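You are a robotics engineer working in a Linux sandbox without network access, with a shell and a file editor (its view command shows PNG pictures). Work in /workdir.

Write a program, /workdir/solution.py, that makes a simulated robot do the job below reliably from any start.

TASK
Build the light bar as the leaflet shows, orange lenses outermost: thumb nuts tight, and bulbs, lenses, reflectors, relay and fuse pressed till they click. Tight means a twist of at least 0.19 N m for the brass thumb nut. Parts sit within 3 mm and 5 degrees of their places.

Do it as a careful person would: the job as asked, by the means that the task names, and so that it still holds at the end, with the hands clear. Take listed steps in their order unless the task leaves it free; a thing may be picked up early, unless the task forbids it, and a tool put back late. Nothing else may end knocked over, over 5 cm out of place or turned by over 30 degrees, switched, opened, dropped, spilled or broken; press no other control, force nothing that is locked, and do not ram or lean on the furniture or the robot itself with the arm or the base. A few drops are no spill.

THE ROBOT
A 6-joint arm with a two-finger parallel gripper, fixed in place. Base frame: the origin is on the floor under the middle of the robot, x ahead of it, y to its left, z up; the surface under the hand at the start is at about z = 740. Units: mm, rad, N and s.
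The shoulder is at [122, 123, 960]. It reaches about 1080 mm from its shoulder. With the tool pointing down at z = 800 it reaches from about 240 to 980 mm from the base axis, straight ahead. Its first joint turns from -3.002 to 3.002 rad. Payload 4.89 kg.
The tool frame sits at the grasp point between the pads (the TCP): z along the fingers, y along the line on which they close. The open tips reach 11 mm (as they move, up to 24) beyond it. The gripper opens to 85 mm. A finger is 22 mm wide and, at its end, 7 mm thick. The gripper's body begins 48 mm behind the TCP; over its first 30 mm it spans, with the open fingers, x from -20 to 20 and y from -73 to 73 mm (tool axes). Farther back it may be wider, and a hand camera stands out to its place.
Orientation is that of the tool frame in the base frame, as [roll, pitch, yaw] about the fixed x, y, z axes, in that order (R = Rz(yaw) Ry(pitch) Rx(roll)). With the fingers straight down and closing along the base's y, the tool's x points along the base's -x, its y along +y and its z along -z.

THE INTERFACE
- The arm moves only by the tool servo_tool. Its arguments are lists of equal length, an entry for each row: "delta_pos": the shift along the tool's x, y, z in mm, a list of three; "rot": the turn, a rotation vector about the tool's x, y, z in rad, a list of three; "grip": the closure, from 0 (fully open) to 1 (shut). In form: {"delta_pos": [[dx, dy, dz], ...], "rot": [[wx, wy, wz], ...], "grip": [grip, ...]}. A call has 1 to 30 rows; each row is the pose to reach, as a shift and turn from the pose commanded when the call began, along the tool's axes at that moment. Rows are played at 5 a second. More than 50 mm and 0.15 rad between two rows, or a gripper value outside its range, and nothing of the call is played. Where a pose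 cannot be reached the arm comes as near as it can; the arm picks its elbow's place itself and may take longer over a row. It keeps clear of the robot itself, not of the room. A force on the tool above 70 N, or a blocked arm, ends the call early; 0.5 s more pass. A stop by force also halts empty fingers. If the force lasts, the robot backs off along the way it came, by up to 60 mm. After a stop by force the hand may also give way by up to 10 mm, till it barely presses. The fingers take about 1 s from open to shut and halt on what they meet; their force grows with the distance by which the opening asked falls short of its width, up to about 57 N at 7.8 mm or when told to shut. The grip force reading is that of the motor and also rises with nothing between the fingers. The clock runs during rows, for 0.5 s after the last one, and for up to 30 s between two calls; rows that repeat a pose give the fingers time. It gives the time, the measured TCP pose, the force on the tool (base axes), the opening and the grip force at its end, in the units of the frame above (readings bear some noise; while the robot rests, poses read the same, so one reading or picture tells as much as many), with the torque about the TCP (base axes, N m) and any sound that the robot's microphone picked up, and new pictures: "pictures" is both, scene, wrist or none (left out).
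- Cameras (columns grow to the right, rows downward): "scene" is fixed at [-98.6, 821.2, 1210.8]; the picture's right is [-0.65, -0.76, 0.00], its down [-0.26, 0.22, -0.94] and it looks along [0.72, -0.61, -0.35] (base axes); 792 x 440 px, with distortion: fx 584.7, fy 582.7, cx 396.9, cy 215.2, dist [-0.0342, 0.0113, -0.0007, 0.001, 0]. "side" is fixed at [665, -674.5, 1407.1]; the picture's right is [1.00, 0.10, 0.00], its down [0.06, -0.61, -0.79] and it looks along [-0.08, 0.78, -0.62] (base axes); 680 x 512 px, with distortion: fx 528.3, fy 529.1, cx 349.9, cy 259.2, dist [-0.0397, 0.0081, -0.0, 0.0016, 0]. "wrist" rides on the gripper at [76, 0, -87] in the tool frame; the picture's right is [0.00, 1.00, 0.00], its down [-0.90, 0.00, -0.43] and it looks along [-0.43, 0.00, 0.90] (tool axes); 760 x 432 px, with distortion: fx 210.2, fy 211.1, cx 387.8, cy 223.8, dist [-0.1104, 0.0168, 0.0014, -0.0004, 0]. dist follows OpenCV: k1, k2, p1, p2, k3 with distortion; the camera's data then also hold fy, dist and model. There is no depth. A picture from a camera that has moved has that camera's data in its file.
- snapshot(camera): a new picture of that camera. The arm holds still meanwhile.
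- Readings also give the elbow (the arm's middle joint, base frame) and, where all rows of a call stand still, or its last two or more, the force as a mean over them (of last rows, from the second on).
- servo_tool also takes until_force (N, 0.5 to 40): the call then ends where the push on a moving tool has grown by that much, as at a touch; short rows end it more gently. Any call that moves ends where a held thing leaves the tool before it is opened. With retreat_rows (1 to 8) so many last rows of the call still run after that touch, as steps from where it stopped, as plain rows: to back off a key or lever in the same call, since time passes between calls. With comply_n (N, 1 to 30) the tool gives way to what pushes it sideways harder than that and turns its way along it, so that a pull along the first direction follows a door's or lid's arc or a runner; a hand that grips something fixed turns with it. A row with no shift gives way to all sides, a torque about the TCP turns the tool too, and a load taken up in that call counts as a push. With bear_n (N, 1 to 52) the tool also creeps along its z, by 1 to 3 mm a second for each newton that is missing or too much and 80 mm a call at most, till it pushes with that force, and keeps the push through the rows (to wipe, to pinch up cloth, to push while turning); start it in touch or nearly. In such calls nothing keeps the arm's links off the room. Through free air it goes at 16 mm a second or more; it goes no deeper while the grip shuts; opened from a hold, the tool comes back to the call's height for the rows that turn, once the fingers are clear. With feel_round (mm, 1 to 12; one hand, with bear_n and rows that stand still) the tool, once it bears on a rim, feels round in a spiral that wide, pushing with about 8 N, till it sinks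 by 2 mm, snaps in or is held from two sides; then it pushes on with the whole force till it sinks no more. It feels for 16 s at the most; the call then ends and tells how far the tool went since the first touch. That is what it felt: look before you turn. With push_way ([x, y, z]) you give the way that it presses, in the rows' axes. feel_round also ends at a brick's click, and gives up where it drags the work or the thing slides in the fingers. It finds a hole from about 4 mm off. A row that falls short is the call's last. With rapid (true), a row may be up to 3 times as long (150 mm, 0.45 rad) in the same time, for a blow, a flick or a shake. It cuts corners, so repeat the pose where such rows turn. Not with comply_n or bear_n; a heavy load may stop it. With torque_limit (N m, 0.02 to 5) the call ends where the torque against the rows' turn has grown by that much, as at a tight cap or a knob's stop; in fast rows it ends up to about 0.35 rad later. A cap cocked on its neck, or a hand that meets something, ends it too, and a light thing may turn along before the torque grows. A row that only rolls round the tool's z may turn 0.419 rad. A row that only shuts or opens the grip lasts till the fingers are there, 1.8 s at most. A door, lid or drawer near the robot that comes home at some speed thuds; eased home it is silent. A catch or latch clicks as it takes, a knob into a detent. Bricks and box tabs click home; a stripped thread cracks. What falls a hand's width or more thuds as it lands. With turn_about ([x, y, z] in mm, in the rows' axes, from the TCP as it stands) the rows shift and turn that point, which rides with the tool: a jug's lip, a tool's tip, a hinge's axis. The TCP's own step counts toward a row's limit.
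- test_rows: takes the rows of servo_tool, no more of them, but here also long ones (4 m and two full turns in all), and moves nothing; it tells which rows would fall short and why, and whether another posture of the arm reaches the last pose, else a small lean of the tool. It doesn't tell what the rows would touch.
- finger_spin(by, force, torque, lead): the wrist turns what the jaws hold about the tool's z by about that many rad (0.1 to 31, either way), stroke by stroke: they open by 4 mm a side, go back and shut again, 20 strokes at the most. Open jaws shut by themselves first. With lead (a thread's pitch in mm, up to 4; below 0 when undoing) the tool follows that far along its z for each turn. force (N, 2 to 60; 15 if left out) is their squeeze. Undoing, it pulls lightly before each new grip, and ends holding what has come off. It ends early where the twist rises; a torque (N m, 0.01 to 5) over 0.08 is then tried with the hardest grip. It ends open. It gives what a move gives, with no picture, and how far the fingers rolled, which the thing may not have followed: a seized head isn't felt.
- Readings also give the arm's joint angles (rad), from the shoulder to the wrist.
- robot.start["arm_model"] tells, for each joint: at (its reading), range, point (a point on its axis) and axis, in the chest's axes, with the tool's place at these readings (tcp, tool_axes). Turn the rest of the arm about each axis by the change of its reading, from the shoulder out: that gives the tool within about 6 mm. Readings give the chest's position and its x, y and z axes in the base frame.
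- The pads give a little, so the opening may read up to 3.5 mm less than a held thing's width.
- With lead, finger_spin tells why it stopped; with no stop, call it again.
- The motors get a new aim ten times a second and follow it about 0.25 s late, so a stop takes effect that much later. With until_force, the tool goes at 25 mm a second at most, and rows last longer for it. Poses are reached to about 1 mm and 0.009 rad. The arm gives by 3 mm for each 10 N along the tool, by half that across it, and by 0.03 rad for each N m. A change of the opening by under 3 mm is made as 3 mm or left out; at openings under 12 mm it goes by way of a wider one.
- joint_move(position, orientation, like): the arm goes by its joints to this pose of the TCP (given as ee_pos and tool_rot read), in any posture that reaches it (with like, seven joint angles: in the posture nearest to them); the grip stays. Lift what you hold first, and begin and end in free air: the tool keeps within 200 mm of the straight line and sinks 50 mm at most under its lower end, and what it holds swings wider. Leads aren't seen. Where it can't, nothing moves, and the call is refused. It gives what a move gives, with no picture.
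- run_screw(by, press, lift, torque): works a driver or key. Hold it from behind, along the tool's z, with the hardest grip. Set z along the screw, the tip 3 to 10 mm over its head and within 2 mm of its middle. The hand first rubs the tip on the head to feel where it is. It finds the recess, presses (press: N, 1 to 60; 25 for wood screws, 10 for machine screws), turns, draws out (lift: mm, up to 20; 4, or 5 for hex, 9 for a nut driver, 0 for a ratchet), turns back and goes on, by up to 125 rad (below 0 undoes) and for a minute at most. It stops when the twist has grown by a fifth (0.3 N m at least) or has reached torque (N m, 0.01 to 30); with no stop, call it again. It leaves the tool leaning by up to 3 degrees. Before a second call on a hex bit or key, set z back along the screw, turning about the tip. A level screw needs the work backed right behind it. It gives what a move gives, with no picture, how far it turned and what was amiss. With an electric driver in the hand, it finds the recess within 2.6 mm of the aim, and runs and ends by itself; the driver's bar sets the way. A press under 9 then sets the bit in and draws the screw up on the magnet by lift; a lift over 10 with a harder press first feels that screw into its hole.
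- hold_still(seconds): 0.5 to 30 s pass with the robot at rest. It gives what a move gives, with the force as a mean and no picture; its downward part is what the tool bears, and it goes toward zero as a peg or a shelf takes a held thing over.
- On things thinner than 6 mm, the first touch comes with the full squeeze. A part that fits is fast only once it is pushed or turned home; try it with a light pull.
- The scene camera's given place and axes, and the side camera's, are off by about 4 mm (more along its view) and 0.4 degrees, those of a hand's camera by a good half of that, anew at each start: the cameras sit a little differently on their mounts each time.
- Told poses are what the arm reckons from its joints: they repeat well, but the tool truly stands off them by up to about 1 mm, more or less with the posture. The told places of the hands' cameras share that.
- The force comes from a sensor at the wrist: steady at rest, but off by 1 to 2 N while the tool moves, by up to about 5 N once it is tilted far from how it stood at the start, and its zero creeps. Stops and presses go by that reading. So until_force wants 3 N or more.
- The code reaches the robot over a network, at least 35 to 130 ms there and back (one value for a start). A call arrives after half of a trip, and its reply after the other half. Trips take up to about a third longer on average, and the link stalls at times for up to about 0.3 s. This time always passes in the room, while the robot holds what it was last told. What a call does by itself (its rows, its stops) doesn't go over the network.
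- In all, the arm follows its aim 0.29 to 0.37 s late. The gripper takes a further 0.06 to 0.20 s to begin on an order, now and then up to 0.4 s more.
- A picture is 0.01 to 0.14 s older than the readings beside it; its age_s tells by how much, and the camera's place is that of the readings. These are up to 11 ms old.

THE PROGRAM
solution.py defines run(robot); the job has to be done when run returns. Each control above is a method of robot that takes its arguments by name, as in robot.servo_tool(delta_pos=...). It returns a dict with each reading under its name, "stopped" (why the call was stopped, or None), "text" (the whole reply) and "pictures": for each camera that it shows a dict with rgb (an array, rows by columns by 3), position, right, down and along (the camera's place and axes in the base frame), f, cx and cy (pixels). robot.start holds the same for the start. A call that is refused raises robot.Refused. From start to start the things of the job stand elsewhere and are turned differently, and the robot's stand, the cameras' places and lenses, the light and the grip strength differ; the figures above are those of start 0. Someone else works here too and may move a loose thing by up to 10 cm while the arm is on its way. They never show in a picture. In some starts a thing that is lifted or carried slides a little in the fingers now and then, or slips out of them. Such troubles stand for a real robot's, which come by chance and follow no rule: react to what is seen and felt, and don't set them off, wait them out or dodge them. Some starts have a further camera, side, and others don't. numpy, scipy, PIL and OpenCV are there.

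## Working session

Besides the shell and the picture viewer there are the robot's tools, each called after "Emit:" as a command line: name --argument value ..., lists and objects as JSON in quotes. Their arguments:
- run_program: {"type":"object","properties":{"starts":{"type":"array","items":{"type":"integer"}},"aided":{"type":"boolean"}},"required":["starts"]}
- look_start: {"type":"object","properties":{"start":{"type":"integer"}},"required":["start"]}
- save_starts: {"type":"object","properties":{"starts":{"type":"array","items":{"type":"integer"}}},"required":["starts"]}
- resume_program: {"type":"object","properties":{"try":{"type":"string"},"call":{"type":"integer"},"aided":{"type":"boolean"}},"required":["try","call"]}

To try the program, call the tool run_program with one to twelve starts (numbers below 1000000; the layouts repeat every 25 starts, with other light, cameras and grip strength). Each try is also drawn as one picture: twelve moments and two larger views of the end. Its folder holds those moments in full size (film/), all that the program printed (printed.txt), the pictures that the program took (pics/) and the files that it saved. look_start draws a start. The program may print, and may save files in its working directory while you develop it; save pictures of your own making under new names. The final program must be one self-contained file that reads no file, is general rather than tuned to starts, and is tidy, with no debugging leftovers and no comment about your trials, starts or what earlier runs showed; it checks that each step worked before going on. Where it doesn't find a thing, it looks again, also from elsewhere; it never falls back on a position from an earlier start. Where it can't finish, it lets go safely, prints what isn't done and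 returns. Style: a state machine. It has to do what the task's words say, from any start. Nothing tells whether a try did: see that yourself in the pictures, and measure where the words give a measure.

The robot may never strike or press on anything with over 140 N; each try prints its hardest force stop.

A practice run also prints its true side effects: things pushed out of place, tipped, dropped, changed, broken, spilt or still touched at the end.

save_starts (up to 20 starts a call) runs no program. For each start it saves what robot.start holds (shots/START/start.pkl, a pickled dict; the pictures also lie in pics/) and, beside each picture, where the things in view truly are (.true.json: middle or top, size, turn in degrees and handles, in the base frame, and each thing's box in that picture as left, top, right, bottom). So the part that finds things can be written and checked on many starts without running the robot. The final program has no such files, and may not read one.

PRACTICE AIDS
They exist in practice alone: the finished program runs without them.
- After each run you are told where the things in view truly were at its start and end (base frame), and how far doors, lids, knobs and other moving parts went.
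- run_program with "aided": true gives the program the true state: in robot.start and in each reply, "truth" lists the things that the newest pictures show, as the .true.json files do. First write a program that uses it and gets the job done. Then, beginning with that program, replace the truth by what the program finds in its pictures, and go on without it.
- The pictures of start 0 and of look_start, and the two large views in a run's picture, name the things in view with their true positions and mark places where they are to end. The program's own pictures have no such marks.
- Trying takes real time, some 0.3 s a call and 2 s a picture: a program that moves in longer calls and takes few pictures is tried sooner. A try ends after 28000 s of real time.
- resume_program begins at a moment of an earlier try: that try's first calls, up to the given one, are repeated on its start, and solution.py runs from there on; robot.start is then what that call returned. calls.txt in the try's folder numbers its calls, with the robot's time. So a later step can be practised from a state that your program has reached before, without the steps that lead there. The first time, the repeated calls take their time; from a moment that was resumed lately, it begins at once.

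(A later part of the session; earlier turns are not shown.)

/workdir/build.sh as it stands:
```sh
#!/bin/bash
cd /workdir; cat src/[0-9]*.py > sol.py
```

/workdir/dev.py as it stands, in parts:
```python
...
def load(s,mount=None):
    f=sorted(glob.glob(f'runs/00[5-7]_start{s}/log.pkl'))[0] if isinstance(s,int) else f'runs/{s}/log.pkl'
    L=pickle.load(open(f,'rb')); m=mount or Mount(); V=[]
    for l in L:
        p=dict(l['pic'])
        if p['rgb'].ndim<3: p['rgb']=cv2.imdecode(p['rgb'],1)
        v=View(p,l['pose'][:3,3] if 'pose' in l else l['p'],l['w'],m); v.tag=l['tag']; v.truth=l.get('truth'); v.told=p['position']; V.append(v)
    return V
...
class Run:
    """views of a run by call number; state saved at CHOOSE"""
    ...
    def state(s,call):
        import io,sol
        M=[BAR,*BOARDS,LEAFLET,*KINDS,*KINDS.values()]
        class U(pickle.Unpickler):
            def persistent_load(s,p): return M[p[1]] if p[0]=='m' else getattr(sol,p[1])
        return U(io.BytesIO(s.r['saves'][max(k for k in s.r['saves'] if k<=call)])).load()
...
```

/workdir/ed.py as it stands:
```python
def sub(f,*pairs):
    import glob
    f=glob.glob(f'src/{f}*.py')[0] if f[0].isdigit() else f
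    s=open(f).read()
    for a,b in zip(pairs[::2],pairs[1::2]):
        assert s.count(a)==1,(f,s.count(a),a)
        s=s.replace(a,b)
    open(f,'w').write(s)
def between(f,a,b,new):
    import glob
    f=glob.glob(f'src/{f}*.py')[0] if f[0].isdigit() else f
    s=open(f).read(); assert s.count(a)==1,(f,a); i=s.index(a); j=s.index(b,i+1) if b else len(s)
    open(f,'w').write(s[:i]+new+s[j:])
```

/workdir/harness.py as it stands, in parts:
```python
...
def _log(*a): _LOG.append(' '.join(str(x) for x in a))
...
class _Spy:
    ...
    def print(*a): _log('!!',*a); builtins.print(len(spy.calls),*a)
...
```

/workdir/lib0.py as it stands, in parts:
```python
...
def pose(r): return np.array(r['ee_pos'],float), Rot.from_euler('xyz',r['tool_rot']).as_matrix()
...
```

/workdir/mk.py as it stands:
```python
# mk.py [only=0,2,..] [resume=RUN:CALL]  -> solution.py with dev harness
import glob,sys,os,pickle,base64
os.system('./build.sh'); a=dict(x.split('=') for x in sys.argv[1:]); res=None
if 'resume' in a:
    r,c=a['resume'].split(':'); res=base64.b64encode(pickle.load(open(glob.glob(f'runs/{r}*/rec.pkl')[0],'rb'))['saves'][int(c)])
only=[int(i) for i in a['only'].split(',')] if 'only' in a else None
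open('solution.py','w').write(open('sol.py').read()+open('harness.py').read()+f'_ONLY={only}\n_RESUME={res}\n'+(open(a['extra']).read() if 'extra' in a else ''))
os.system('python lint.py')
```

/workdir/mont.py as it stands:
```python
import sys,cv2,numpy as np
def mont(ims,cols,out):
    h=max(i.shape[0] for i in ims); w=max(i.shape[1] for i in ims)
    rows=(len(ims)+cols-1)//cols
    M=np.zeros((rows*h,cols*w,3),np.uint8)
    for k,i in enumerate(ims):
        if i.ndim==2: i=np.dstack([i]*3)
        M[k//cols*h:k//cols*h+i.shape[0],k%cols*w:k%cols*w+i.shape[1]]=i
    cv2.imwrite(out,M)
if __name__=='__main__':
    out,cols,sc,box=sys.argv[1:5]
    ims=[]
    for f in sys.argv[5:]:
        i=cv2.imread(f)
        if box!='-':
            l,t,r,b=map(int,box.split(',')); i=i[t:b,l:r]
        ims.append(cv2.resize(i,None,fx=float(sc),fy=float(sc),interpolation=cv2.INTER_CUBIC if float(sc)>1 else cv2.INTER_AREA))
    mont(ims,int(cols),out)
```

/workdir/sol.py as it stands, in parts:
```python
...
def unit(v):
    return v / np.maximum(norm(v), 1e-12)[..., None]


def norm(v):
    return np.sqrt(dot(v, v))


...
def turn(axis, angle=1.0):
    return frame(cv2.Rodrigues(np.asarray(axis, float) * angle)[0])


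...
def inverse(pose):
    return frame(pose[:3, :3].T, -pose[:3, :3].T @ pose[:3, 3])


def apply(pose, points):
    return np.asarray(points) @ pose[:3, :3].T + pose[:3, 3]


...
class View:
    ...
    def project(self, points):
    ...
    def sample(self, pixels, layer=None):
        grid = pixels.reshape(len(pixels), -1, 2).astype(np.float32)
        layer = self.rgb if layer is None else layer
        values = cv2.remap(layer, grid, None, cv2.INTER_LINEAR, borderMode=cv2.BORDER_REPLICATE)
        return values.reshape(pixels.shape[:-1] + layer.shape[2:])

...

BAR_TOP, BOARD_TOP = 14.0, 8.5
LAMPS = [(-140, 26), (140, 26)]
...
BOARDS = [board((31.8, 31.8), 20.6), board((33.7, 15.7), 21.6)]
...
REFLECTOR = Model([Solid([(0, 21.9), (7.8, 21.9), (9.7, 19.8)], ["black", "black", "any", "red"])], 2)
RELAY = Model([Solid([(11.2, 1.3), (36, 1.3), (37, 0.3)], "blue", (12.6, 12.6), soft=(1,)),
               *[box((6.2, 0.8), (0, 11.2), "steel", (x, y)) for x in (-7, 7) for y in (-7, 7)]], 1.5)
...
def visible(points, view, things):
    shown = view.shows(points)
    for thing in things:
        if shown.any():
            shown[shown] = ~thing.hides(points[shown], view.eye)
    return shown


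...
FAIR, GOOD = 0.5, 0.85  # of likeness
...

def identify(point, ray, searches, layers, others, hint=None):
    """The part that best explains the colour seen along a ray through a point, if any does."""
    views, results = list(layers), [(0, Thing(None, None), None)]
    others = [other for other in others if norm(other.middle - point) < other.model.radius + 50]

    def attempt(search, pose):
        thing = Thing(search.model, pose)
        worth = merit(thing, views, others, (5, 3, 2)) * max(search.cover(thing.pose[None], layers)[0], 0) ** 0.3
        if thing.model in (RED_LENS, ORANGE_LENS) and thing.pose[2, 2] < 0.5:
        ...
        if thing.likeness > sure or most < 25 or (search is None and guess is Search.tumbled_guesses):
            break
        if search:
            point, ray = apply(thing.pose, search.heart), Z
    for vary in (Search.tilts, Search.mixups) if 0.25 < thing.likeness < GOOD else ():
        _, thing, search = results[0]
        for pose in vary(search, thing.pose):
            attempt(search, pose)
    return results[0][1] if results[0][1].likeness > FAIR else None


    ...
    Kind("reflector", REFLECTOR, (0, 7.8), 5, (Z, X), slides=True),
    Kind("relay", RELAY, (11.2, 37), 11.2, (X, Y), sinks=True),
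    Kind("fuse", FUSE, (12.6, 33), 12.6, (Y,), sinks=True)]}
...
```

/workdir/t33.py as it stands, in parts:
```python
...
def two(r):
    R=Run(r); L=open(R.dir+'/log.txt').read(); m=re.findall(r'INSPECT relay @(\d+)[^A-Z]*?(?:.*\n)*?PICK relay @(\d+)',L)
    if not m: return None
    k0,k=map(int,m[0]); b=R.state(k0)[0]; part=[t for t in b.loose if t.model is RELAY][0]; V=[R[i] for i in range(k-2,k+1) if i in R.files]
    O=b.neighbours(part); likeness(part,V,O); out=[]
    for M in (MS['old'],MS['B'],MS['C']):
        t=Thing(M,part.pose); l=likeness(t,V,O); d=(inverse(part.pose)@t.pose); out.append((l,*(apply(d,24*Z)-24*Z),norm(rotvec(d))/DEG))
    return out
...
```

```bash
cd /workdir && cut -c1-170 runs/041_start149/log.txt | grep -v "^   like" | head -48; python mk.py resume=900:666
```

```text
INSPECT relay @0 real0
   #1 t1402 servo19P  [490.5, 684.7, 839.7] F[1.2, -1.8, 1.2] Mz0.09 w85.2 g0.0  
   #2 t1403 servo4P  [500.5, 589.3, 839.6] F[1.5, -1.0, 1.2] Mz0.08 w85.2 g0.1  
   #3 t1405 servo4P  [595.2, 606.7, 840.1] F[1.0, -1.3, 1.1] Mz0.06 w85.2 g0.0  
   part [486.54 571.26 763.26] z[-0.53  0.85  0.  ] 0.86 move 3.4 final=True skew 0 lean -44,44 w27.8 open44 tip[ 1.38  0.   21.24]
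PICK relay @3 real7
   #4 t1410 servo19P  [476.2, 588.3, 838.4] F[0.1, -2.3, -1.4] Mz0.13 w43.9 g0.1  
   #5 t1414 servo12 {'until_force': 5.0} [476.2, 588.3, 781.8] F[0.5, -2.2, -1.8] Mz0.09 w43.9 g0.0  
   #6 t1415 servo1  [476.2, 588.4, 782.0] F[0.3, -1.9, -1.5] Mz0.1 w27.9 g46.9  
ALIGN relay @6 real13
   #7 t1417 servo4 {'until_force': 40} [476.1, 588.3, 799.1] F[0.3, -2.5, -2.6] Mz0.12 w27.9 g46.9  
   #8 t1422 servo26P  [715.3, 235.3, 815.8] F[-0.4, -0.6, -2.0] Mz0.05 w27.9 g47.2  
   held 1.22 d[0.56 0.08 0.64] r[ 0.   -0.24  0.02] at[713.12 216.13 795.97]
   #9 t1424 servo1P {'until_force': 5.0} [716.4, 235.7, 810.8] F[-0.4, -0.7, -2.2] Mz0.06 w27.9 g46.6  
   held 1.27 d[-0.11  0.02  0.19] r[-0.01  0.12  0.02] at[714.1  216.32 790.91]
   #10 t1425 servo1  [716.5, 235.5, 808.1] F[-0.3, -0.6, -1.7] Mz0.05 w27.9 g47.2  
INSERT relay @10 real34
   height 13.5
   height 13.5
   #11 t1426 servo8 {'until_force': 4} [715.6, 235.5, 804.1] F[-0.3, -0.7, -0.9] Mz0.01 w27.9 g46.6 stopped in row 5: the force on the tool changed by as much a 
   #12 t1428 servo6 {'bear_n': 3} [715.6, 235.4, 803.1] F[-1.2, -0.6, 2.3] Mz-0.01 w27.9 g46.8  
   #13 t1430 servo6 {'bear_n': 10} [715.8, 236.1, 800.4] F[-4.1, 0.0, 7.1] Mz0.03 w27.9 g47.0  
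   #14 t1432 servo6 {'bear_n': 25} [715.9, 236.1, 794.2] F[-8.1, -2.3, 19.6] Mz0.06 w27.9 g46.3  heard: snap
   seat [713.71 215.85 756.24]
PRESS relay @14 real69
PUSH relay @14 real69
   #15 t1433 servo1  [715.9, 236.0, 794.3] F[-4.0, 0.3, 1.7] Mz0.11 w27.9 g46.7  
   #16 t1434 servo1  [715.9, 235.9, 794.3] F[-3.4, 0.4, -1.0] Mz0.11 w27.9 g46.1  
   #17 t1435 servo1  [716.7, 235.4, 794.2] F[-0.4, -0.7, -1.1] Mz0.06 w36.8 g0.0  
CHECK relay @17 real83
   #18 t1436 servo4P  [716.2, 235.4, 837.7] F[-0.4, -0.7, -1.6] Mz0.05 w36.8 g0.1  
INSPECT fuse @18 real85
   #19 t1441 servo19P  [582.8, -235.6, 840.1] F[0.3, -1.8, -1.3] Mz0.08 w84.8 g0.2  
   #20 t1442 servo4P  [491.6, -255.2, 839.2] F[0.4, -1.8, -0.8] Mz0.08 w84.8 g0.1  
   #21 t1444 servo4P  [518.9, -344.9, 839.0] F[0.4, -1.8, -0.8] Mz0.08 w84.8 g0.1  
   part [ 472.8  -243.56  749.16] z[-0.68  0.74 -0.01] 1.31 move 3.0 final=False skew 0 lean 12,-7 w33.0 open49 tip[-0.23  1.76 16.5 ]
PICK fuse @21 real100
   #22 t1457 servo16P  [469.1, -246.9, 839.4] F[0.6, -1.3, 0.4] Mz0.04 w48.8 g0.0  
   #23 t1461 servo15 {'until_force': 5.0} [469.6, -247.4, 770.2] F[0.7, -1.6, 0.9] Mz0.05 w48.8 g0.0  
   #24 t1463 servo1  [469.6, -247.4, 770.3] F[0.7, -1.5, 1.0] Mz0.05 w33.5 g46.4  
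SET_DOWN fuse @24 real112
   #25 t1464 servo4 {'until_force': 40} [469.6, -247.3, 787.1] F[1.0, -0.7, -0.1] Mz0.03 w33.5 g47.1  
   #26 t1467 servo13P  [628.6, -127.0, 784.0] F[-0.5, -0.8, -0.2] Mz0.02 w33.5 g46.4  
   held 1.14 d[-0.27  0.28 -0.11] r[ 0.07 -0.11 -0.09] at[ 628.5  -129.76  762.66]
   #27 t1469 servo2 {'until_force': 5.0} [628.6, -127.1, 778.1] F[-0.4, -0.5, -0.1] Mz0.02 w33.5 g46.2  
   #28 t1471 servo5 {'until_force': 3} [628.5, -127.0, 775.0] F[0.0, -0.7, 0.3] Mz0.02 w33.5 g46.6 stopped in row 5: the force on the tool changed by as much a 
   #29 t1472 servo1  [628.5, -127.0, 775.0] F[-0.3, -0.5, 0.2] Mz0.02 w42.0 g0.0  
   #30 t1473 servo3  [628.2, -127.0, 799.6] F[0.0, -0.4, 0.0] Mz-0.01 w42.4 g0.0  
unknown attrs set()
unused [] [] long lines 0
```

Emit:
resume_program --try "038_start149" --call 666

```text
start 149: the program ran to its end; ended at 1731 s after 129 calls; force stops 0; side effects: none; picture: runs/042_start149/film.png
truly, at the start (base frame, mm): white light bar middle [684.0, 220.0, 760.0], turned -96.0 degrees; black gasket middle [775.0, 565.0, 759.0], turned -90.0 degrees; grey lamp back middle [690.0, 565.0, 756.0], turned -90.0 degrees; black gasket middle [775.0, -135.0, 759.0], turned -90.0 degrees; grey lamp back middle [690.0, -135.0, 757.0], turned -90.0 degrees; brass thumb nut middle [488.0, 467.0, 758.0], turned 117.0 degrees; led bulb middle [557.0, 608.0, 756.0], turned -169.0 degrees; brass thumb nut middle [543.0, 577.0, 758.0], turned -90.0 degrees; led bulb middle [495.0, 638.0, 756.0], turned -33.0 degrees; orange lens middle [609.0, 638.0, 763.0], turned -90.0 degrees; red lens middle [609.0, 565.0, 763.0], turned -90.0 degrees; round reflector middle [609.0, 492.0, 754.0], turned -90.0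 degrees; blue relay middle [487.0, 571.0, 763.0], turned -164.0 degrees; brass thumb nut middle [525.0, -92.0, 758.0], turned -139.0 degrees; led bulb middle [536.0, -154.0, 756.0], turned 50.0 degrees; brass thumb nut middle [490.0, -191.0, 758.0], turned -106.0 degrees
truly, at the end (base frame, mm): white light bar middle [684.0, 219.0, 760.0], turned -96.0 degrees; black gasket middle [726.0, 356.0, 756.0], turned -96.0 degrees; grey lamp back middle [726.0, 356.0, 765.0], turned -96.0 degrees; black gasket middle [694.0, 78.0, 756.0], turned 84.0 degrees; grey lamp back middle [694.0, 78.0, 765.0], turned 84.0 degrees; brass thumb nut middle [718.0, 294.0, 777.0], turned 72.0 degrees; brass thumb nut middle [732.0, 417.0, 777.0], turned -114.0 degrees; orange lens middle [728.0, 381.0, 783.0], turned -96.0 degrees; red lens middle [722.0, 330.0, 783.0], turned -96.0 degrees; round reflector middle [664.0, 363.0, 759.0], turned -111.0 degrees; blue relay middle [714.0, 216.0, 775.0], turned 84.0 degrees; brass thumb nut middle [687.0, 16.0, 777.0], turned -148.0 degrees; brass thumb nut middle [701.0, 139.0, 777.0], turned -81.0 degrees; orange lens middle [691.0, 52.0, 783.0], turned -96.0 degrees; red lens middle [697.0, 103.0, 783.0], turned 84.0 degrees; round reflector middle [633.0, 84.0, 759.0], turned -47.0 degrees
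68 relay: the part doesn't go onto its seat
129 The light bar is built.
done 20/20 calls 129 real 863
```

```bash
cd /workdir && awk '/^[A-Z]/{on=($0~/relay/)} on' runs/042_start149/log.txt | grep -v "^   like" | sed 's/ Mz[^ ]*//; s/stopped in row/stop/; s/: the force.*//' | cut -c1-135 | awk 'NR<=34 || /^[A-Z!]|part|held|snap/'
```

```text
INSPECT relay @0 real0
   #1 t1461 servo10P  [780.7, 308.4, 838.7] F[0.5, -1.9, 0.3] w84.8 g0.0  
   #2 t1462 servo4P  [733.5, 223.4, 839.2] F[1.1, -1.4, 0.4] w84.8 g0.1  
   #3 t1464 servo4P  [821.0, 184.0, 838.7] F[0.6, -1.9, 0.3] w84.8 g0.1  
   part [713.78 217.27 779.8 ] z[-0.05 -0.47  0.88] 1.12 move 1.8 final=True skew 0 lean 20,-7 w27.8 open44 tip[ 0.   -0.74 18.48]
PICK relay @3 real8
   #4 t1471 servo19P  [712.8, 208.2, 839.9] F[1.4, -0.8, 1.4] w43.6 g0.1  
   #5 t1473 servo8 {'until_force': 5.0} [712.5, 208.1, 801.3] F[1.2, -0.7, 1.9] w43.6 g0.0  
   #6 t1475 servo1  [712.5, 208.1, 801.2] F[1.2, -0.6, 2.2] w27.9 g46.9  
ALIGN relay @6 real21
   #7 t1476 servo4 {'until_force': 40} [712.5, 207.9, 818.1] F[0.9, -0.7, 1.0] w27.9 g46.5  
   #8 t1479 servo13P  [710.7, 217.0, 818.4] F[0.1, -1.1, -0.3] w27.9 g46.9  
   held 1.09 d[-0.01 -0.01 -0.12] r[-0.05 -0.58  0.06] at[712.48 216.7  795.21]
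   #9 t1480 servo1P {'until_force': 5.0} [711.7, 216.5, 814.2] F[0.1, -1.0, -0.3] w27.9 g46.4  
   held 1.11 d[ 0.03  0.01 -0.04] r[-0.03 -0.06  0.04] at[713.44 216.23 791.04]
   #10 t1482 servo1  [711.6, 216.7, 811.8] F[0.2, -0.9, -0.1] w27.9 g46.8  
INSERT relay @10 real62
   height 13.9
   height 13.9
   #11 t1483 servo8 {'until_force': 4} [711.4, 216.8, 808.5] F[0.2, -1.0, 0.3] w27.9 g47.1 stop 5
   #12 t1485 servo6 {'bear_n': 3} [711.4, 216.7, 808.5] F[-0.3, -1.2, 2.8] w27.9 g46.6  
   #13 t1487 servo6 {'bear_n': 10} [711.4, 216.7, 808.5] F[-1.8, -1.5, 8.9] w27.9 g47.5  
   #14 t1489 servo6 {'bear_n': 25} [711.3, 216.8, 808.4] F[-7.2, -3.3, 26.2] w27.9 g46.5  
   height 10.5
   #15 t1490 servo1  [711.5, 216.7, 808.5] F[-1.1, -1.6, 7.1] w27.9 g46.9  
   #16 t1491 servo1  [711.5, 216.7, 808.5] F[0.1, -1.2, 0.9] w27.9 g46.8  
   #17 t1508 servo5 {'bear_n': 8, 'feel_round': 3} [712.7, 216.1, 808.3] F[-4.9, 3.3, 7.1] w27.9 g46.6  the tool went since the first t
   height 10.4
   #18 t1509 servo6 {'until_force': 4} [712.8, 215.8, 808.4] F[-2.8, 0.2, 1.2] w27.9 g47.0 stop 3
   #19 t1511 servo6 {'bear_n': 3} [714.6, 213.9, 808.5] F[-0.9, -0.5, 2.4] w27.9 g47.1  
   #20 t1513 servo6 {'bear_n': 10} [714.5, 214.0, 808.5] F[-2.3, -0.7, 10.5] w27.9 g46.6  
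   #21 t1515 servo6 {'bear_n': 25} [714.5, 214.0, 808.4] F[-7.0, -0.2, 24.8] w27.9 g46.5  
   height 10.5
   #22 t1516 servo1  [714.7, 214.0, 808.5] F[-1.3, -0.7, 6.8] w27.9 g46.8  
!! relay: the part doesn't go onto its seat
RECOVER relay @68 real560
SET_DOWN relay @68 real560
   held 1.22 d[-0.4  -0.07 -0.03] r[-0.03 -2.52  0.03] at[713.38 216.68 796.01]
FIND_BAR relay @74 real604
INSPECT relay @78 real612
   part [714.24 219.04 779.91] z[-0.05 -0.49  0.87] 1.28 move 1.9 final=True skew 0 lean -21,7 w27.8 open44 tip[-0.74  0.   18.48]
PICK relay @81 real618
ALIGN relay @84 real627
   held 1.35 d[-0.22  0.09 -0.39] r[ 0.02 -0.5  -0.  ] at[712.26 216.67 795.38]
   held 1.22 d[ 0.04  0.02 -0.1 ] r[ 0.03 -0.06 -0.01] at[713.87 215.45 791.31]
INSERT relay @88 real656
PRESS relay @92 real688
   #93 t1629 servo7 {'bear_n': 40} [713.9, 218.7, 797.2] F[-10.9, -1.5, 40.2] w27.9 g46.3  heard: snap
PUSH relay @93 real698
CHECK relay @96 real712
```

```bash
cd /workdir && python - <<'E'
import json,glob
for s in range(25):
    T={}
    for f in glob.glob(f'shots/{s}/pics/*.true.json'):
        for t in json.load(open(f)):
            if isinstance(t,dict): T.setdefault(t['name'],t)
    r=T.get('blue relay'); g=T.get('black gasket')
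    if r and r['centre'][2]>765: print(s,{k:r[k] for k in r if k in('centre','size','yaw')},'gasket yaw',g['yaw'])
E
for r in 034_start57 031_start85 035_start107 035_start110; do grep -A400 "INSPECT relay" runs/$r/log.txt | grep -E "^   part|^!!|^[A-Z].*relay" | cut -c1-120 | head -12; done; sed -n '/def review/,/def find_plates/p' src/60_scene.py; ls runs | grep -E "start(7|32|57|82|107|132|157|10|35|60|85|110)$" | tr '\n' ' '
```

```text
INSPECT relay @190 real782
   part [585.78 443.98 767.02] z[0. 0. 1.] 1.10 move 1.6 final=True skew 0 lean 0,0 w27.4 open43 tip[ 0.  -0.  16.9]
PICK relay @193 real788
ALIGN relay @196 real794
INSERT relay @200 real816
!! relay: the part doesn't go onto its seat
RECOVER relay @241 real1173
SET_DOWN relay @243 real1181
FIND_BAR relay @249 real1199
INSPECT relay @253 real1206
   part [585.71 443.44 768.24] z[ 0.   -0.01  1.  ] 1.01 move 1.6 final=True skew 0 lean 0,0 w27.4 open43 tip[ 0.  -0.  
PICK relay @256 real1212
INSPECT relay @527 real3517
   part [626.17 607.78 767.69] z[ 0.01 -0.    1.  ] 1.08 move 1.7 final=True skew 0 lean 0,0 w27.4 open43 tip[ 0.  -0.  
PICK relay @530 real3528
ALIGN relay @533 real3536
INSERT relay @537 real3575
PRESS relay @541 real3629
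PUSH relay @542 real3644
CHECK relay @546 real3672
   part [590.79 -89.84 752.52] z[-0.87  0.49  0.  ] 1.47 move 3.1 final=False skew 0 lean 0,0 w33.0 open49 tip[ 0.  -3.2
   part [615.27 165.4  743.78] z[-0.87 -0.5   0.  ] 1.41 move 4.8 final=True skew 0 lean 45,-45 w28.8 open45 tip[-0.    
!! The light bar is built.
INSPECT relay @556 real2645
   part [585.25 446.77 768.55] z[-0.01 -0.01  1.  ] 0.93 move 1.6 final=True skew 0 lean 0,0 w27.4 open43 tip[ 0.  -0.  
PICK relay @559 real2652
ALIGN relay @562 real2657
INSERT relay @566 real2679
PRESS relay @570 real2712
PUSH relay @571 real2722
CHECK relay @575 real2741
   part [ 584.16 -216.96  753.09] z[-0.23 -0.97  0.  ] 1.26 move 4.7 final=True skew 0 lean 44,-45 w28.8 open45 tip[-0. 
!! The light bar is built.
INSPECT relay @559 real2456
   part [626.47 607.48 767.31] z[ 0.01 -0.    1.  ] 0.96 move 1.7 final=True skew 0 lean 0,0 w27.4 open43 tip[ 0.  -0.  
PICK relay @562 real2462
ALIGN relay @565 real2468
INSERT relay @569 real2489
PRESS relay @573 real2523
PUSH relay @574 real2534
CHECK relay @577 real2549
   part [590.64 -89.96 752.93] z[-0.87  0.5  -0.01] 1.43 move 9.1 final=True skew 0 lean -45,44 w28.8 open33 tip[-0.    
!! The light bar is built.
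    def review(self, views, centre, radius):
        """Brings the loose things round a point up to date from new views."""
        for thing in sorted(self.loose, key=lambda thing: -norm(thing.middle - centre)):
            near, distance = nearest(views, thing.middle), norm(thing.middle - centre)
            if distance < radius + thing.model.radius and len(near) > 1:
                others = self.neighbours(thing)
                seen = recognise(thing, near, others)
                if seen and not self.buries(seen):
                    thing.model, thing.pose, thing.likeness = seen.model, seen.pose, seen.likeness
                    self.settle(thing)
                elif distance < 1 or sum(visible(thing.middle[None], view, others) for view in near) > 1:
                    self.loose.remove(thing)
        for thing in discover(views, self.things(),
                              lambda point: norm(point - centre) < radius + 80 and self.may_hold_part(point)):
            if self.may_hold_part(thing.middle) and not self.buries(thing):
                self.settle(thing)
                self.loose.append(thing)

    def add_plate(self, model, guesses, views):
        """Adds the plate that fits best near any of the guessed poses, and tells whether there is a new one."""
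        found = []
        for pose in guesses:
            plate = confirm_plate(model, pose, nearest(views, pose[:3, 3], 5), ())
            if plate and all(norm(plate.middle - other.middle) > 20 for other in self.things() if other.model is model):
                found.append(plate)
        self.loose += sorted(found, key=lambda plate: -plate.likeness)[:1]
        return bool(found)

    def find_plate_near(self, model, point, views):
        near = nearest(views, point)
        return len(near) > 1 and self.add_plate(model, rummage(model, point, near, self.things()), views)

    def find_plates(self, model, count, views):
006_start10 006_start7 024_start60 031_start57 031_start85 032_start57 033_start57 034_start57 035_start107 035_start110 037_start132 038_start157 
```

Emit:
look_start --start 7

```text
time: 0.0
ee_pos: [516.5, 268.7, 1019.6]
tool_rot: [3.141, 0.002, -3.14]
wrist_force: [0.0, 0.0, 0.0]
moment: [0.0, 0.0, 0.0]
grip_width: 85.1
grasp_force: 0.1
joint angles: [0.276, 0.093, 0.0, 1.792, 1.887, 1.571, 0.274]
elbow: [96.0, 18.0, 1382.9]
chest position: [-0.1, -0.1, 959.9]
chest axes: [[1.0, 0.0, 0.0], [0.0, 1.0, 0.0], [0.0, 0.0, 1.0]]
pictures: runs/043_start7/pics/000_scene.png, runs/043_start7/pics/000_wrist.png, runs/043_start7/pics/000_side.png
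```

```bash
cd /workdir && python - <<'E'
import json,glob
for s in range(25):
    T={}
    for f in glob.glob(f'shots/{s}/pics/*.true.json'):
        for t in json.load(open(f)):
            if isinstance(t,dict): T.setdefault(t['name'],t)
    r=T.get('blue relay'); g=T.get('black gasket')
    if r: print(s,r['centre'],r.get('size'),r['yaw'],'g',g['yaw'],end=' | ')
E
ls shots/7/pics; sed -n '/^def recognise/,/^def /p' src/50_find.py; cat > t36.py <<'E'
from dev import *
for r in ('034_start57','031_start85','035_start107','035_start110'):
    R=Run(r); H=[h for h in R.r['held'] if h[1]=='relay']
    import re
    L=open(R.dir+'/log.txt').read()
    for k in re.findall(r'INSPECT relay @(\d+)',L):
        b=R.state(int(k))[0]; t=[t for t in b.loose if t.model is RELAY][0]
        B=min(b.boards,key=lambda x:norm(x.middle-t.middle)); p=inverse(B.pose)@t.pose; print(r,k,BOARDS.index(B.model),p[:3,3],p[:3,0])
    print([h[2][:3,0].round(1) for h in H])
E
OMP_NUM_THREADS=1 python t36.py
```

```text
000_scene.json
000_scene.png
000_scene.true.json
000_side.json
000_side.png
000_side.true.json
000_wrist.json
000_wrist.png
000_wrist.true.json
def recognise(thing, views, others):
    """The thing as new views show it at about its known place, or None if it isn't there.
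    A poor match may turn out to be another part of like colour."""
    if thing.model in PLATES:
        return confirm_plate(thing.model, thing.pose, views, others)
    search, layers = SEARCHES[thing.model], open_layers(views, others)
    heart = apply(thing.pose, search.heart)
    seen = identify(heart, Z, [search], layers, others, thing.pose)
    if seen and seen.likeness < GOOD:
        bits = next(bits for bits in BLOBS if bits & search.bit)
        rivals = [other for other in SEARCHES.values() if other.bit & bits and other is not search]
        return identify(heart, Z, [search, *rivals], layers, others, seen.pose) if rivals else seen
    return seen


def find_in_hand(model, in_hand, skew, view):
034_start57 190 0 [  67.53 -106.39   10.03] [ 1.    0.01 -0.02]
034_start57 253 0 [  70.82 -105.15    9.39] [-0.01  1.   -0.  ]
[array([-0., -1.,  0.]), array([-0., -1.,  0.]), array([-0., -1.,  0.]), array([-0.,  1.,  0.]), array([0., 1., 0.])]
031_start85 527 0 [  67.5  -106.22    8.8 ] [1. 0. 0.]
[array([ 0., -1., -0.]), array([ 0., -1., -0.])]
035_start107 556 0 [  67.13 -106.73   10.26] [0.01 1.   0.  ]
[array([-0.,  1., -0.]), array([0., 1., 0.])]
035_start110 559 0 [  67.72 -106.23    8.81] [ 1. -0.  0.]
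[array([ 0., -1.,  0.]), array([ 0., -1.,  0.])]
```

View /workdir/runs/043_start7/pics/000_wrist.png

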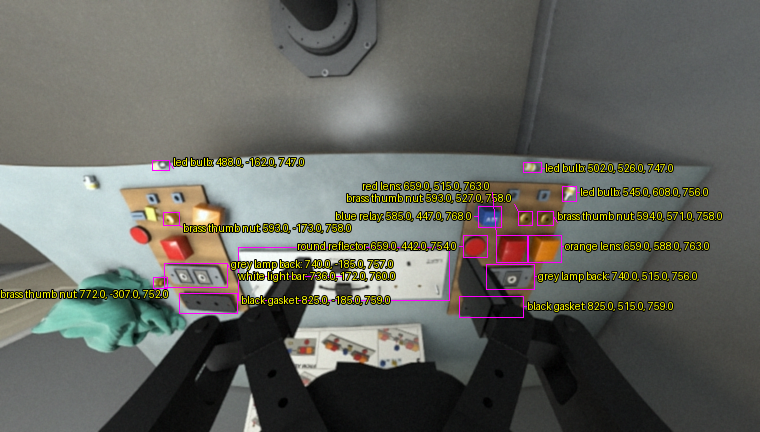

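```bash
cd /workdir && python - <<'E'
import json,glob
for s in range(25):
    T={}
    for f in glob.glob(f'shots/{s}/pics/*.true.json'):
        J=json.load(open(f)); J=J if isinstance(J,list) else next(v for v in J.values() if isinstance(v,list))
        for t in J: T.setdefault(t['name'],t)
    r=T.get('blue relay'); g=T.get('black gasket')
    if r: print(s,r['centre'][2],r.get('size'),round(r['yaw']-g['yaw']),end=' | ')
E
sed -n '/^class View/,/^def /p' src/20_view.py; sed -n '/^def skin_seen/,/^def merit/p' src/40_fit.py
```

```text
0 763.0 [28.0, 28.0, 37.0] -86 | 1 763.0 [28.0, 28.0, 37.0] -10 | 2 754.0 [28.0, 28.0, 37.0] -75 | 3 759.0 [28.0, 28.0, 37.0] 11 | 4 763.0 [28.0, 28.0, 37.0] -7 | 5 754.0 [28.0, 28.0, 37.0] 154 | 6 763.0 [28.0, 28.0, 37.0] 264 | 7 768.0 [28.0, 28.0, 37.0] 0 | 8 763.0 [28.0, 28.0, 37.0] 196 | 9 758.0 [28.0, 28.0, 37.0] -25 | 10 768.0 [28.0, 28.0, 37.0] 0 | 11 763.0 [28.0, 28.0, 37.0] -83 | 12 763.0 [28.0, 28.0, 37.0] -88 | 13 754.0 [28.0, 28.0, 37.0] 191 | 14 754.0 [28.0, 28.0, 37.0] -26 | 15 763.0 [28.0, 28.0, 37.0] 240 | 16 763.0 [28.0, 28.0, 37.0] -67 | 17 763.0 [28.0, 28.0, 37.0] 3 | 18 763.0 [28.0, 28.0, 37.0] -76 | 19 763.0 [28.0, 28.0, 37.0] -76 | 20 763.0 [28.0, 28.0, 37.0] -109 | 21 763.0 [28.0, 28.0, 37.0] -90 | 22 763.0 [28.0, 28.0, 37.0] -53 | 23 763.0 [28.0, 28.0, 37.0] 200 | 24 763.0 [28.0, 28.0, 37.0] -74 | class View:
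    """One picture of the hand camera, with the tool's pose and the fingers' opening at that moment."""

    def __init__(self, picture, position, opening, mount):
        axes = np.column_stack([picture["right"], picture["down"], picture["along"]])
        self.tool = frame(Rotation.from_matrix(axes @ Mount.STATED[:3, :3].T).as_matrix(), position)
        self.opening, self.mount = opening, mount
        self.focal = np.array([picture["f"], picture.get("fy", picture["f"])])
        self.middle = np.array([picture["cx"], picture["cy"]]) - 0.5
        self.dist = np.array(picture.get("dist", np.zeros(5)), float)
        self.rgb = cv2.GaussianBlur(np.asarray(picture["rgb"], np.float32), (0, 0), 0.6)

    @property
    def camera(self):
        return self.tool @ self.mount.pose

    @property
    def eye(self):
        return self.camera[:3, 3]

    @cached_property
    def paints(self):
        """The BITS of the paints that each pixel may show; glare may show any."""
        balanced = self.rgb / np.float32(255 * self.mount.white)
        hue, saturation, value = cv2.split(cv2.cvtColor(balanced, cv2.COLOR_RGB2HSV))
        hsv = cv2.merge([(hue + 30) % 360 - 30, saturation, value])
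        bits = (self.rgb.min(-1) > 205) * np.uint16(BITS["any"])
        for name, shades in PAINTS.items():
            for ranges in shades:
                bits |= (cv2.inRange(hsv, ranges[::2], ranges[1::2]) > 0) * np.uint16(BITS[name])
        return bits

    def ray(self, pixel):
        seen = ((np.array(pixel) - self.middle) / self.focal).reshape(1, 1, 2)
        straight = cv2.undistortPointsIter(seen, np.eye(3), self.dist, None, None, (cv2.TERM_CRITERIA_COUNT, 20, 0))
        return self.camera[:3, :3] @ unit(np.append(straight, 1))

    def project(self, points):
        local = apply(inverse(self.camera), points)
        depth = np.maximum(local[..., 2], 1 + 0.15 * (np.abs(local[..., 0]) + np.abs(local[..., 1])))
        x, y = local[..., 0] / depth, local[..., 1] / depth
        k1, k2, p1, p2, k3 = self.dist
        r2 = x * x + y * y
        radial = 1 + r2 * (k1 + r2 * (k2 + r2 * k3))
        bent = [x * radial + 2 * p1 * x * y + p2 * (r2 + 2 * x * x),
                y * radial + p1 * (r2 + 2 * y * y) + 2 * p2 * x * y]
        return np.stack(bent, axis=-1) * self.focal + self.middle

    def shows(self, points):
        """Which points lie in the usable part of the picture and aren't hidden by the gripper."""
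        local = apply(inverse(self.camera), points)
        pixel = self.project(points)
        inside = (local[..., 2] > 0.55 * norm(local[..., :2])) & np.all(
            (pixel > 5) & (pixel < np.array(self.rgb.shape[1::-1]) - 6), axis=-1)
        eye = self.mount.pose[:3, 3]
        ray = apply(inverse(self.tool), points) - eye
        half, tip = self.opening / 2, finger_tip(self.opening)
        for plane in (-12, -4, 4, 12):
            share = (plane - eye[0]) / np.minimum(ray[..., 0], -1e-6)
            out, back = np.abs(eye[1] + share * ray[..., 1]) - half, tip - eye[2] - share * ray[..., 2]
            finger = (back > -2) & (out > -2) & (out < 11 + 3 * np.maximum(back - 22, 0))
            inside &= ~((share < 1) & (finger | (back > 52)))
        return inside

    def sample(self, pixels, layer=None):
        grid = pixels.reshape(len(pixels), -1, 2).astype(np.float32)
        layer = self.rgb if layer is None else layer
        values = cv2.remap(layer, grid, None, cv2.INTER_LINEAR, borderMode=cv2.BORDER_REPLICATE)
        return values.reshape(pixels.shape[:-1] + layer.shape[2:])

    def lookup(self, points, layer):
        pixels = np.clip(self.project(points) + 0.5, 0, np.array(layer.shape[1::-1]) - 1).astype(int)
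        return layer[pixels[..., 1], pixels[..., 0]]


def nearest(views, point, count=4):
def skin_seen(thing, view, others=()):
    """The places of the thing's skin that the view shows, and their paints."""
    points, normals = apply(thing.pose, thing.model.skin), thing.model.normals @ thing.pose[:3, :3].T
    shown = (dot(normals, unit(view.eye - points)) > 0.35) & (thing.model.paints != BITS["any"])
    shown[shown] = visible(points[shown] + 0.3 * normals[shown], view, [thing, *others])
    return points[shown], thing.model.paints[shown]


def paint_share(thing, views, others=()):
    """The share of the thing's skin that has the right colour in the pictures."""
    right, total = 0, 3
    for view in views:
        points, paints = skin_seen(thing, view, others)
        right += np.count_nonzero(view.lookup(points, view.paints) & (paints | BITS["any"]))
        total += len(points)
    return right / total


def likeness(thing, views, others=(), stiffness=FREE, reaches=(4, 3, 2, 2)):
    """Fits the thing and tells, from 0 to about 1, how well its edges and colours agree with the pictures."""
    borne, length = fit(thing, views, others, stiffness, reaches)
    return borne / length * paint_share(thing, views, others) / thing.model.clearness


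def merit(thing, views, others, reaches):
```

```bash
cd /workdir && python - <<'E'
from ed import *
sub('50','''def identify(point, ray''','''def turn_along_print(relay, views, others):
    """The blades of a relay may be hidden, but they run the way of the white print on its top."""
    ends = np.array([(x, y, RELAY_TOP + 0.3) for x in (-9, -7, -5, 5, 7, 9) for y in (-2, 0, 2)])
    turned = relay.pose @ turn(Z, np.pi / 2)
    points, reds = np.vstack([apply(relay.pose, ends), apply(turned, ends)]), np.zeros(2)
    for view in views:
        if unit(view.eye - points[0]) @ relay.pose[:3, 2] > 0.35 and visible(points, view, others).all():
            reds += view.sample(view.project(points))[:, 0].reshape(2, -1).mean(1)
    if reds[1] > 1.1 * reds[0]:
        relay.pose = turned


def identify(point, ray''',
'''    return results[0][1] if results[0][1].likeness > FAIR else None
''','''    thing = results[0][1]
    if thing.model is RELAY:
        turn_along_print(thing, views, others)
    return thing if thing.likeness > FAIR else None
''')
sub('35','BAR_TOP, BOARD_TOP = 14.0, 8.5','BAR_TOP, BOARD_TOP, RELAY_TOP = 14.0, 8.5, 37.0','(37, 0.3)]','(RELAY_TOP, 0.3)]')
sub('55','(11.2, 37)','(11.2, RELAY_TOP)')
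E
cat > extra.py <<'E'
_tp=turn_along_print
def turn_along_print(relay,views,others):
    ends = np.array([(x, y, RELAY_TOP + 0.3) for x in (-9, -7, -5, 5, 7, 9) for y in (-2, 0, 2)])
    points=np.vstack([apply(relay.pose, ends), apply(relay.pose @ turn(Z, np.pi / 2), ends)])
    r=[(round(float(unit(v.eye - points[0]) @ relay.pose[:3, 2]),2),bool(visible(points, v, others).all()),v.sample(v.project(points))[:, 0].reshape(2, -1).mean(1).round()) for v in views]
    p=relay.pose; _tp(relay,views,others); _log('   print',r,'turned' if relay.pose is not p else '',relay.pose[:3,0],relay.pose[:3,2],f'{relay.likeness:.2f}')
E
python mk.py only=18,19 extra=extra.py
```

```text
unknown attrs set()
unused [] [] long lines 0
```

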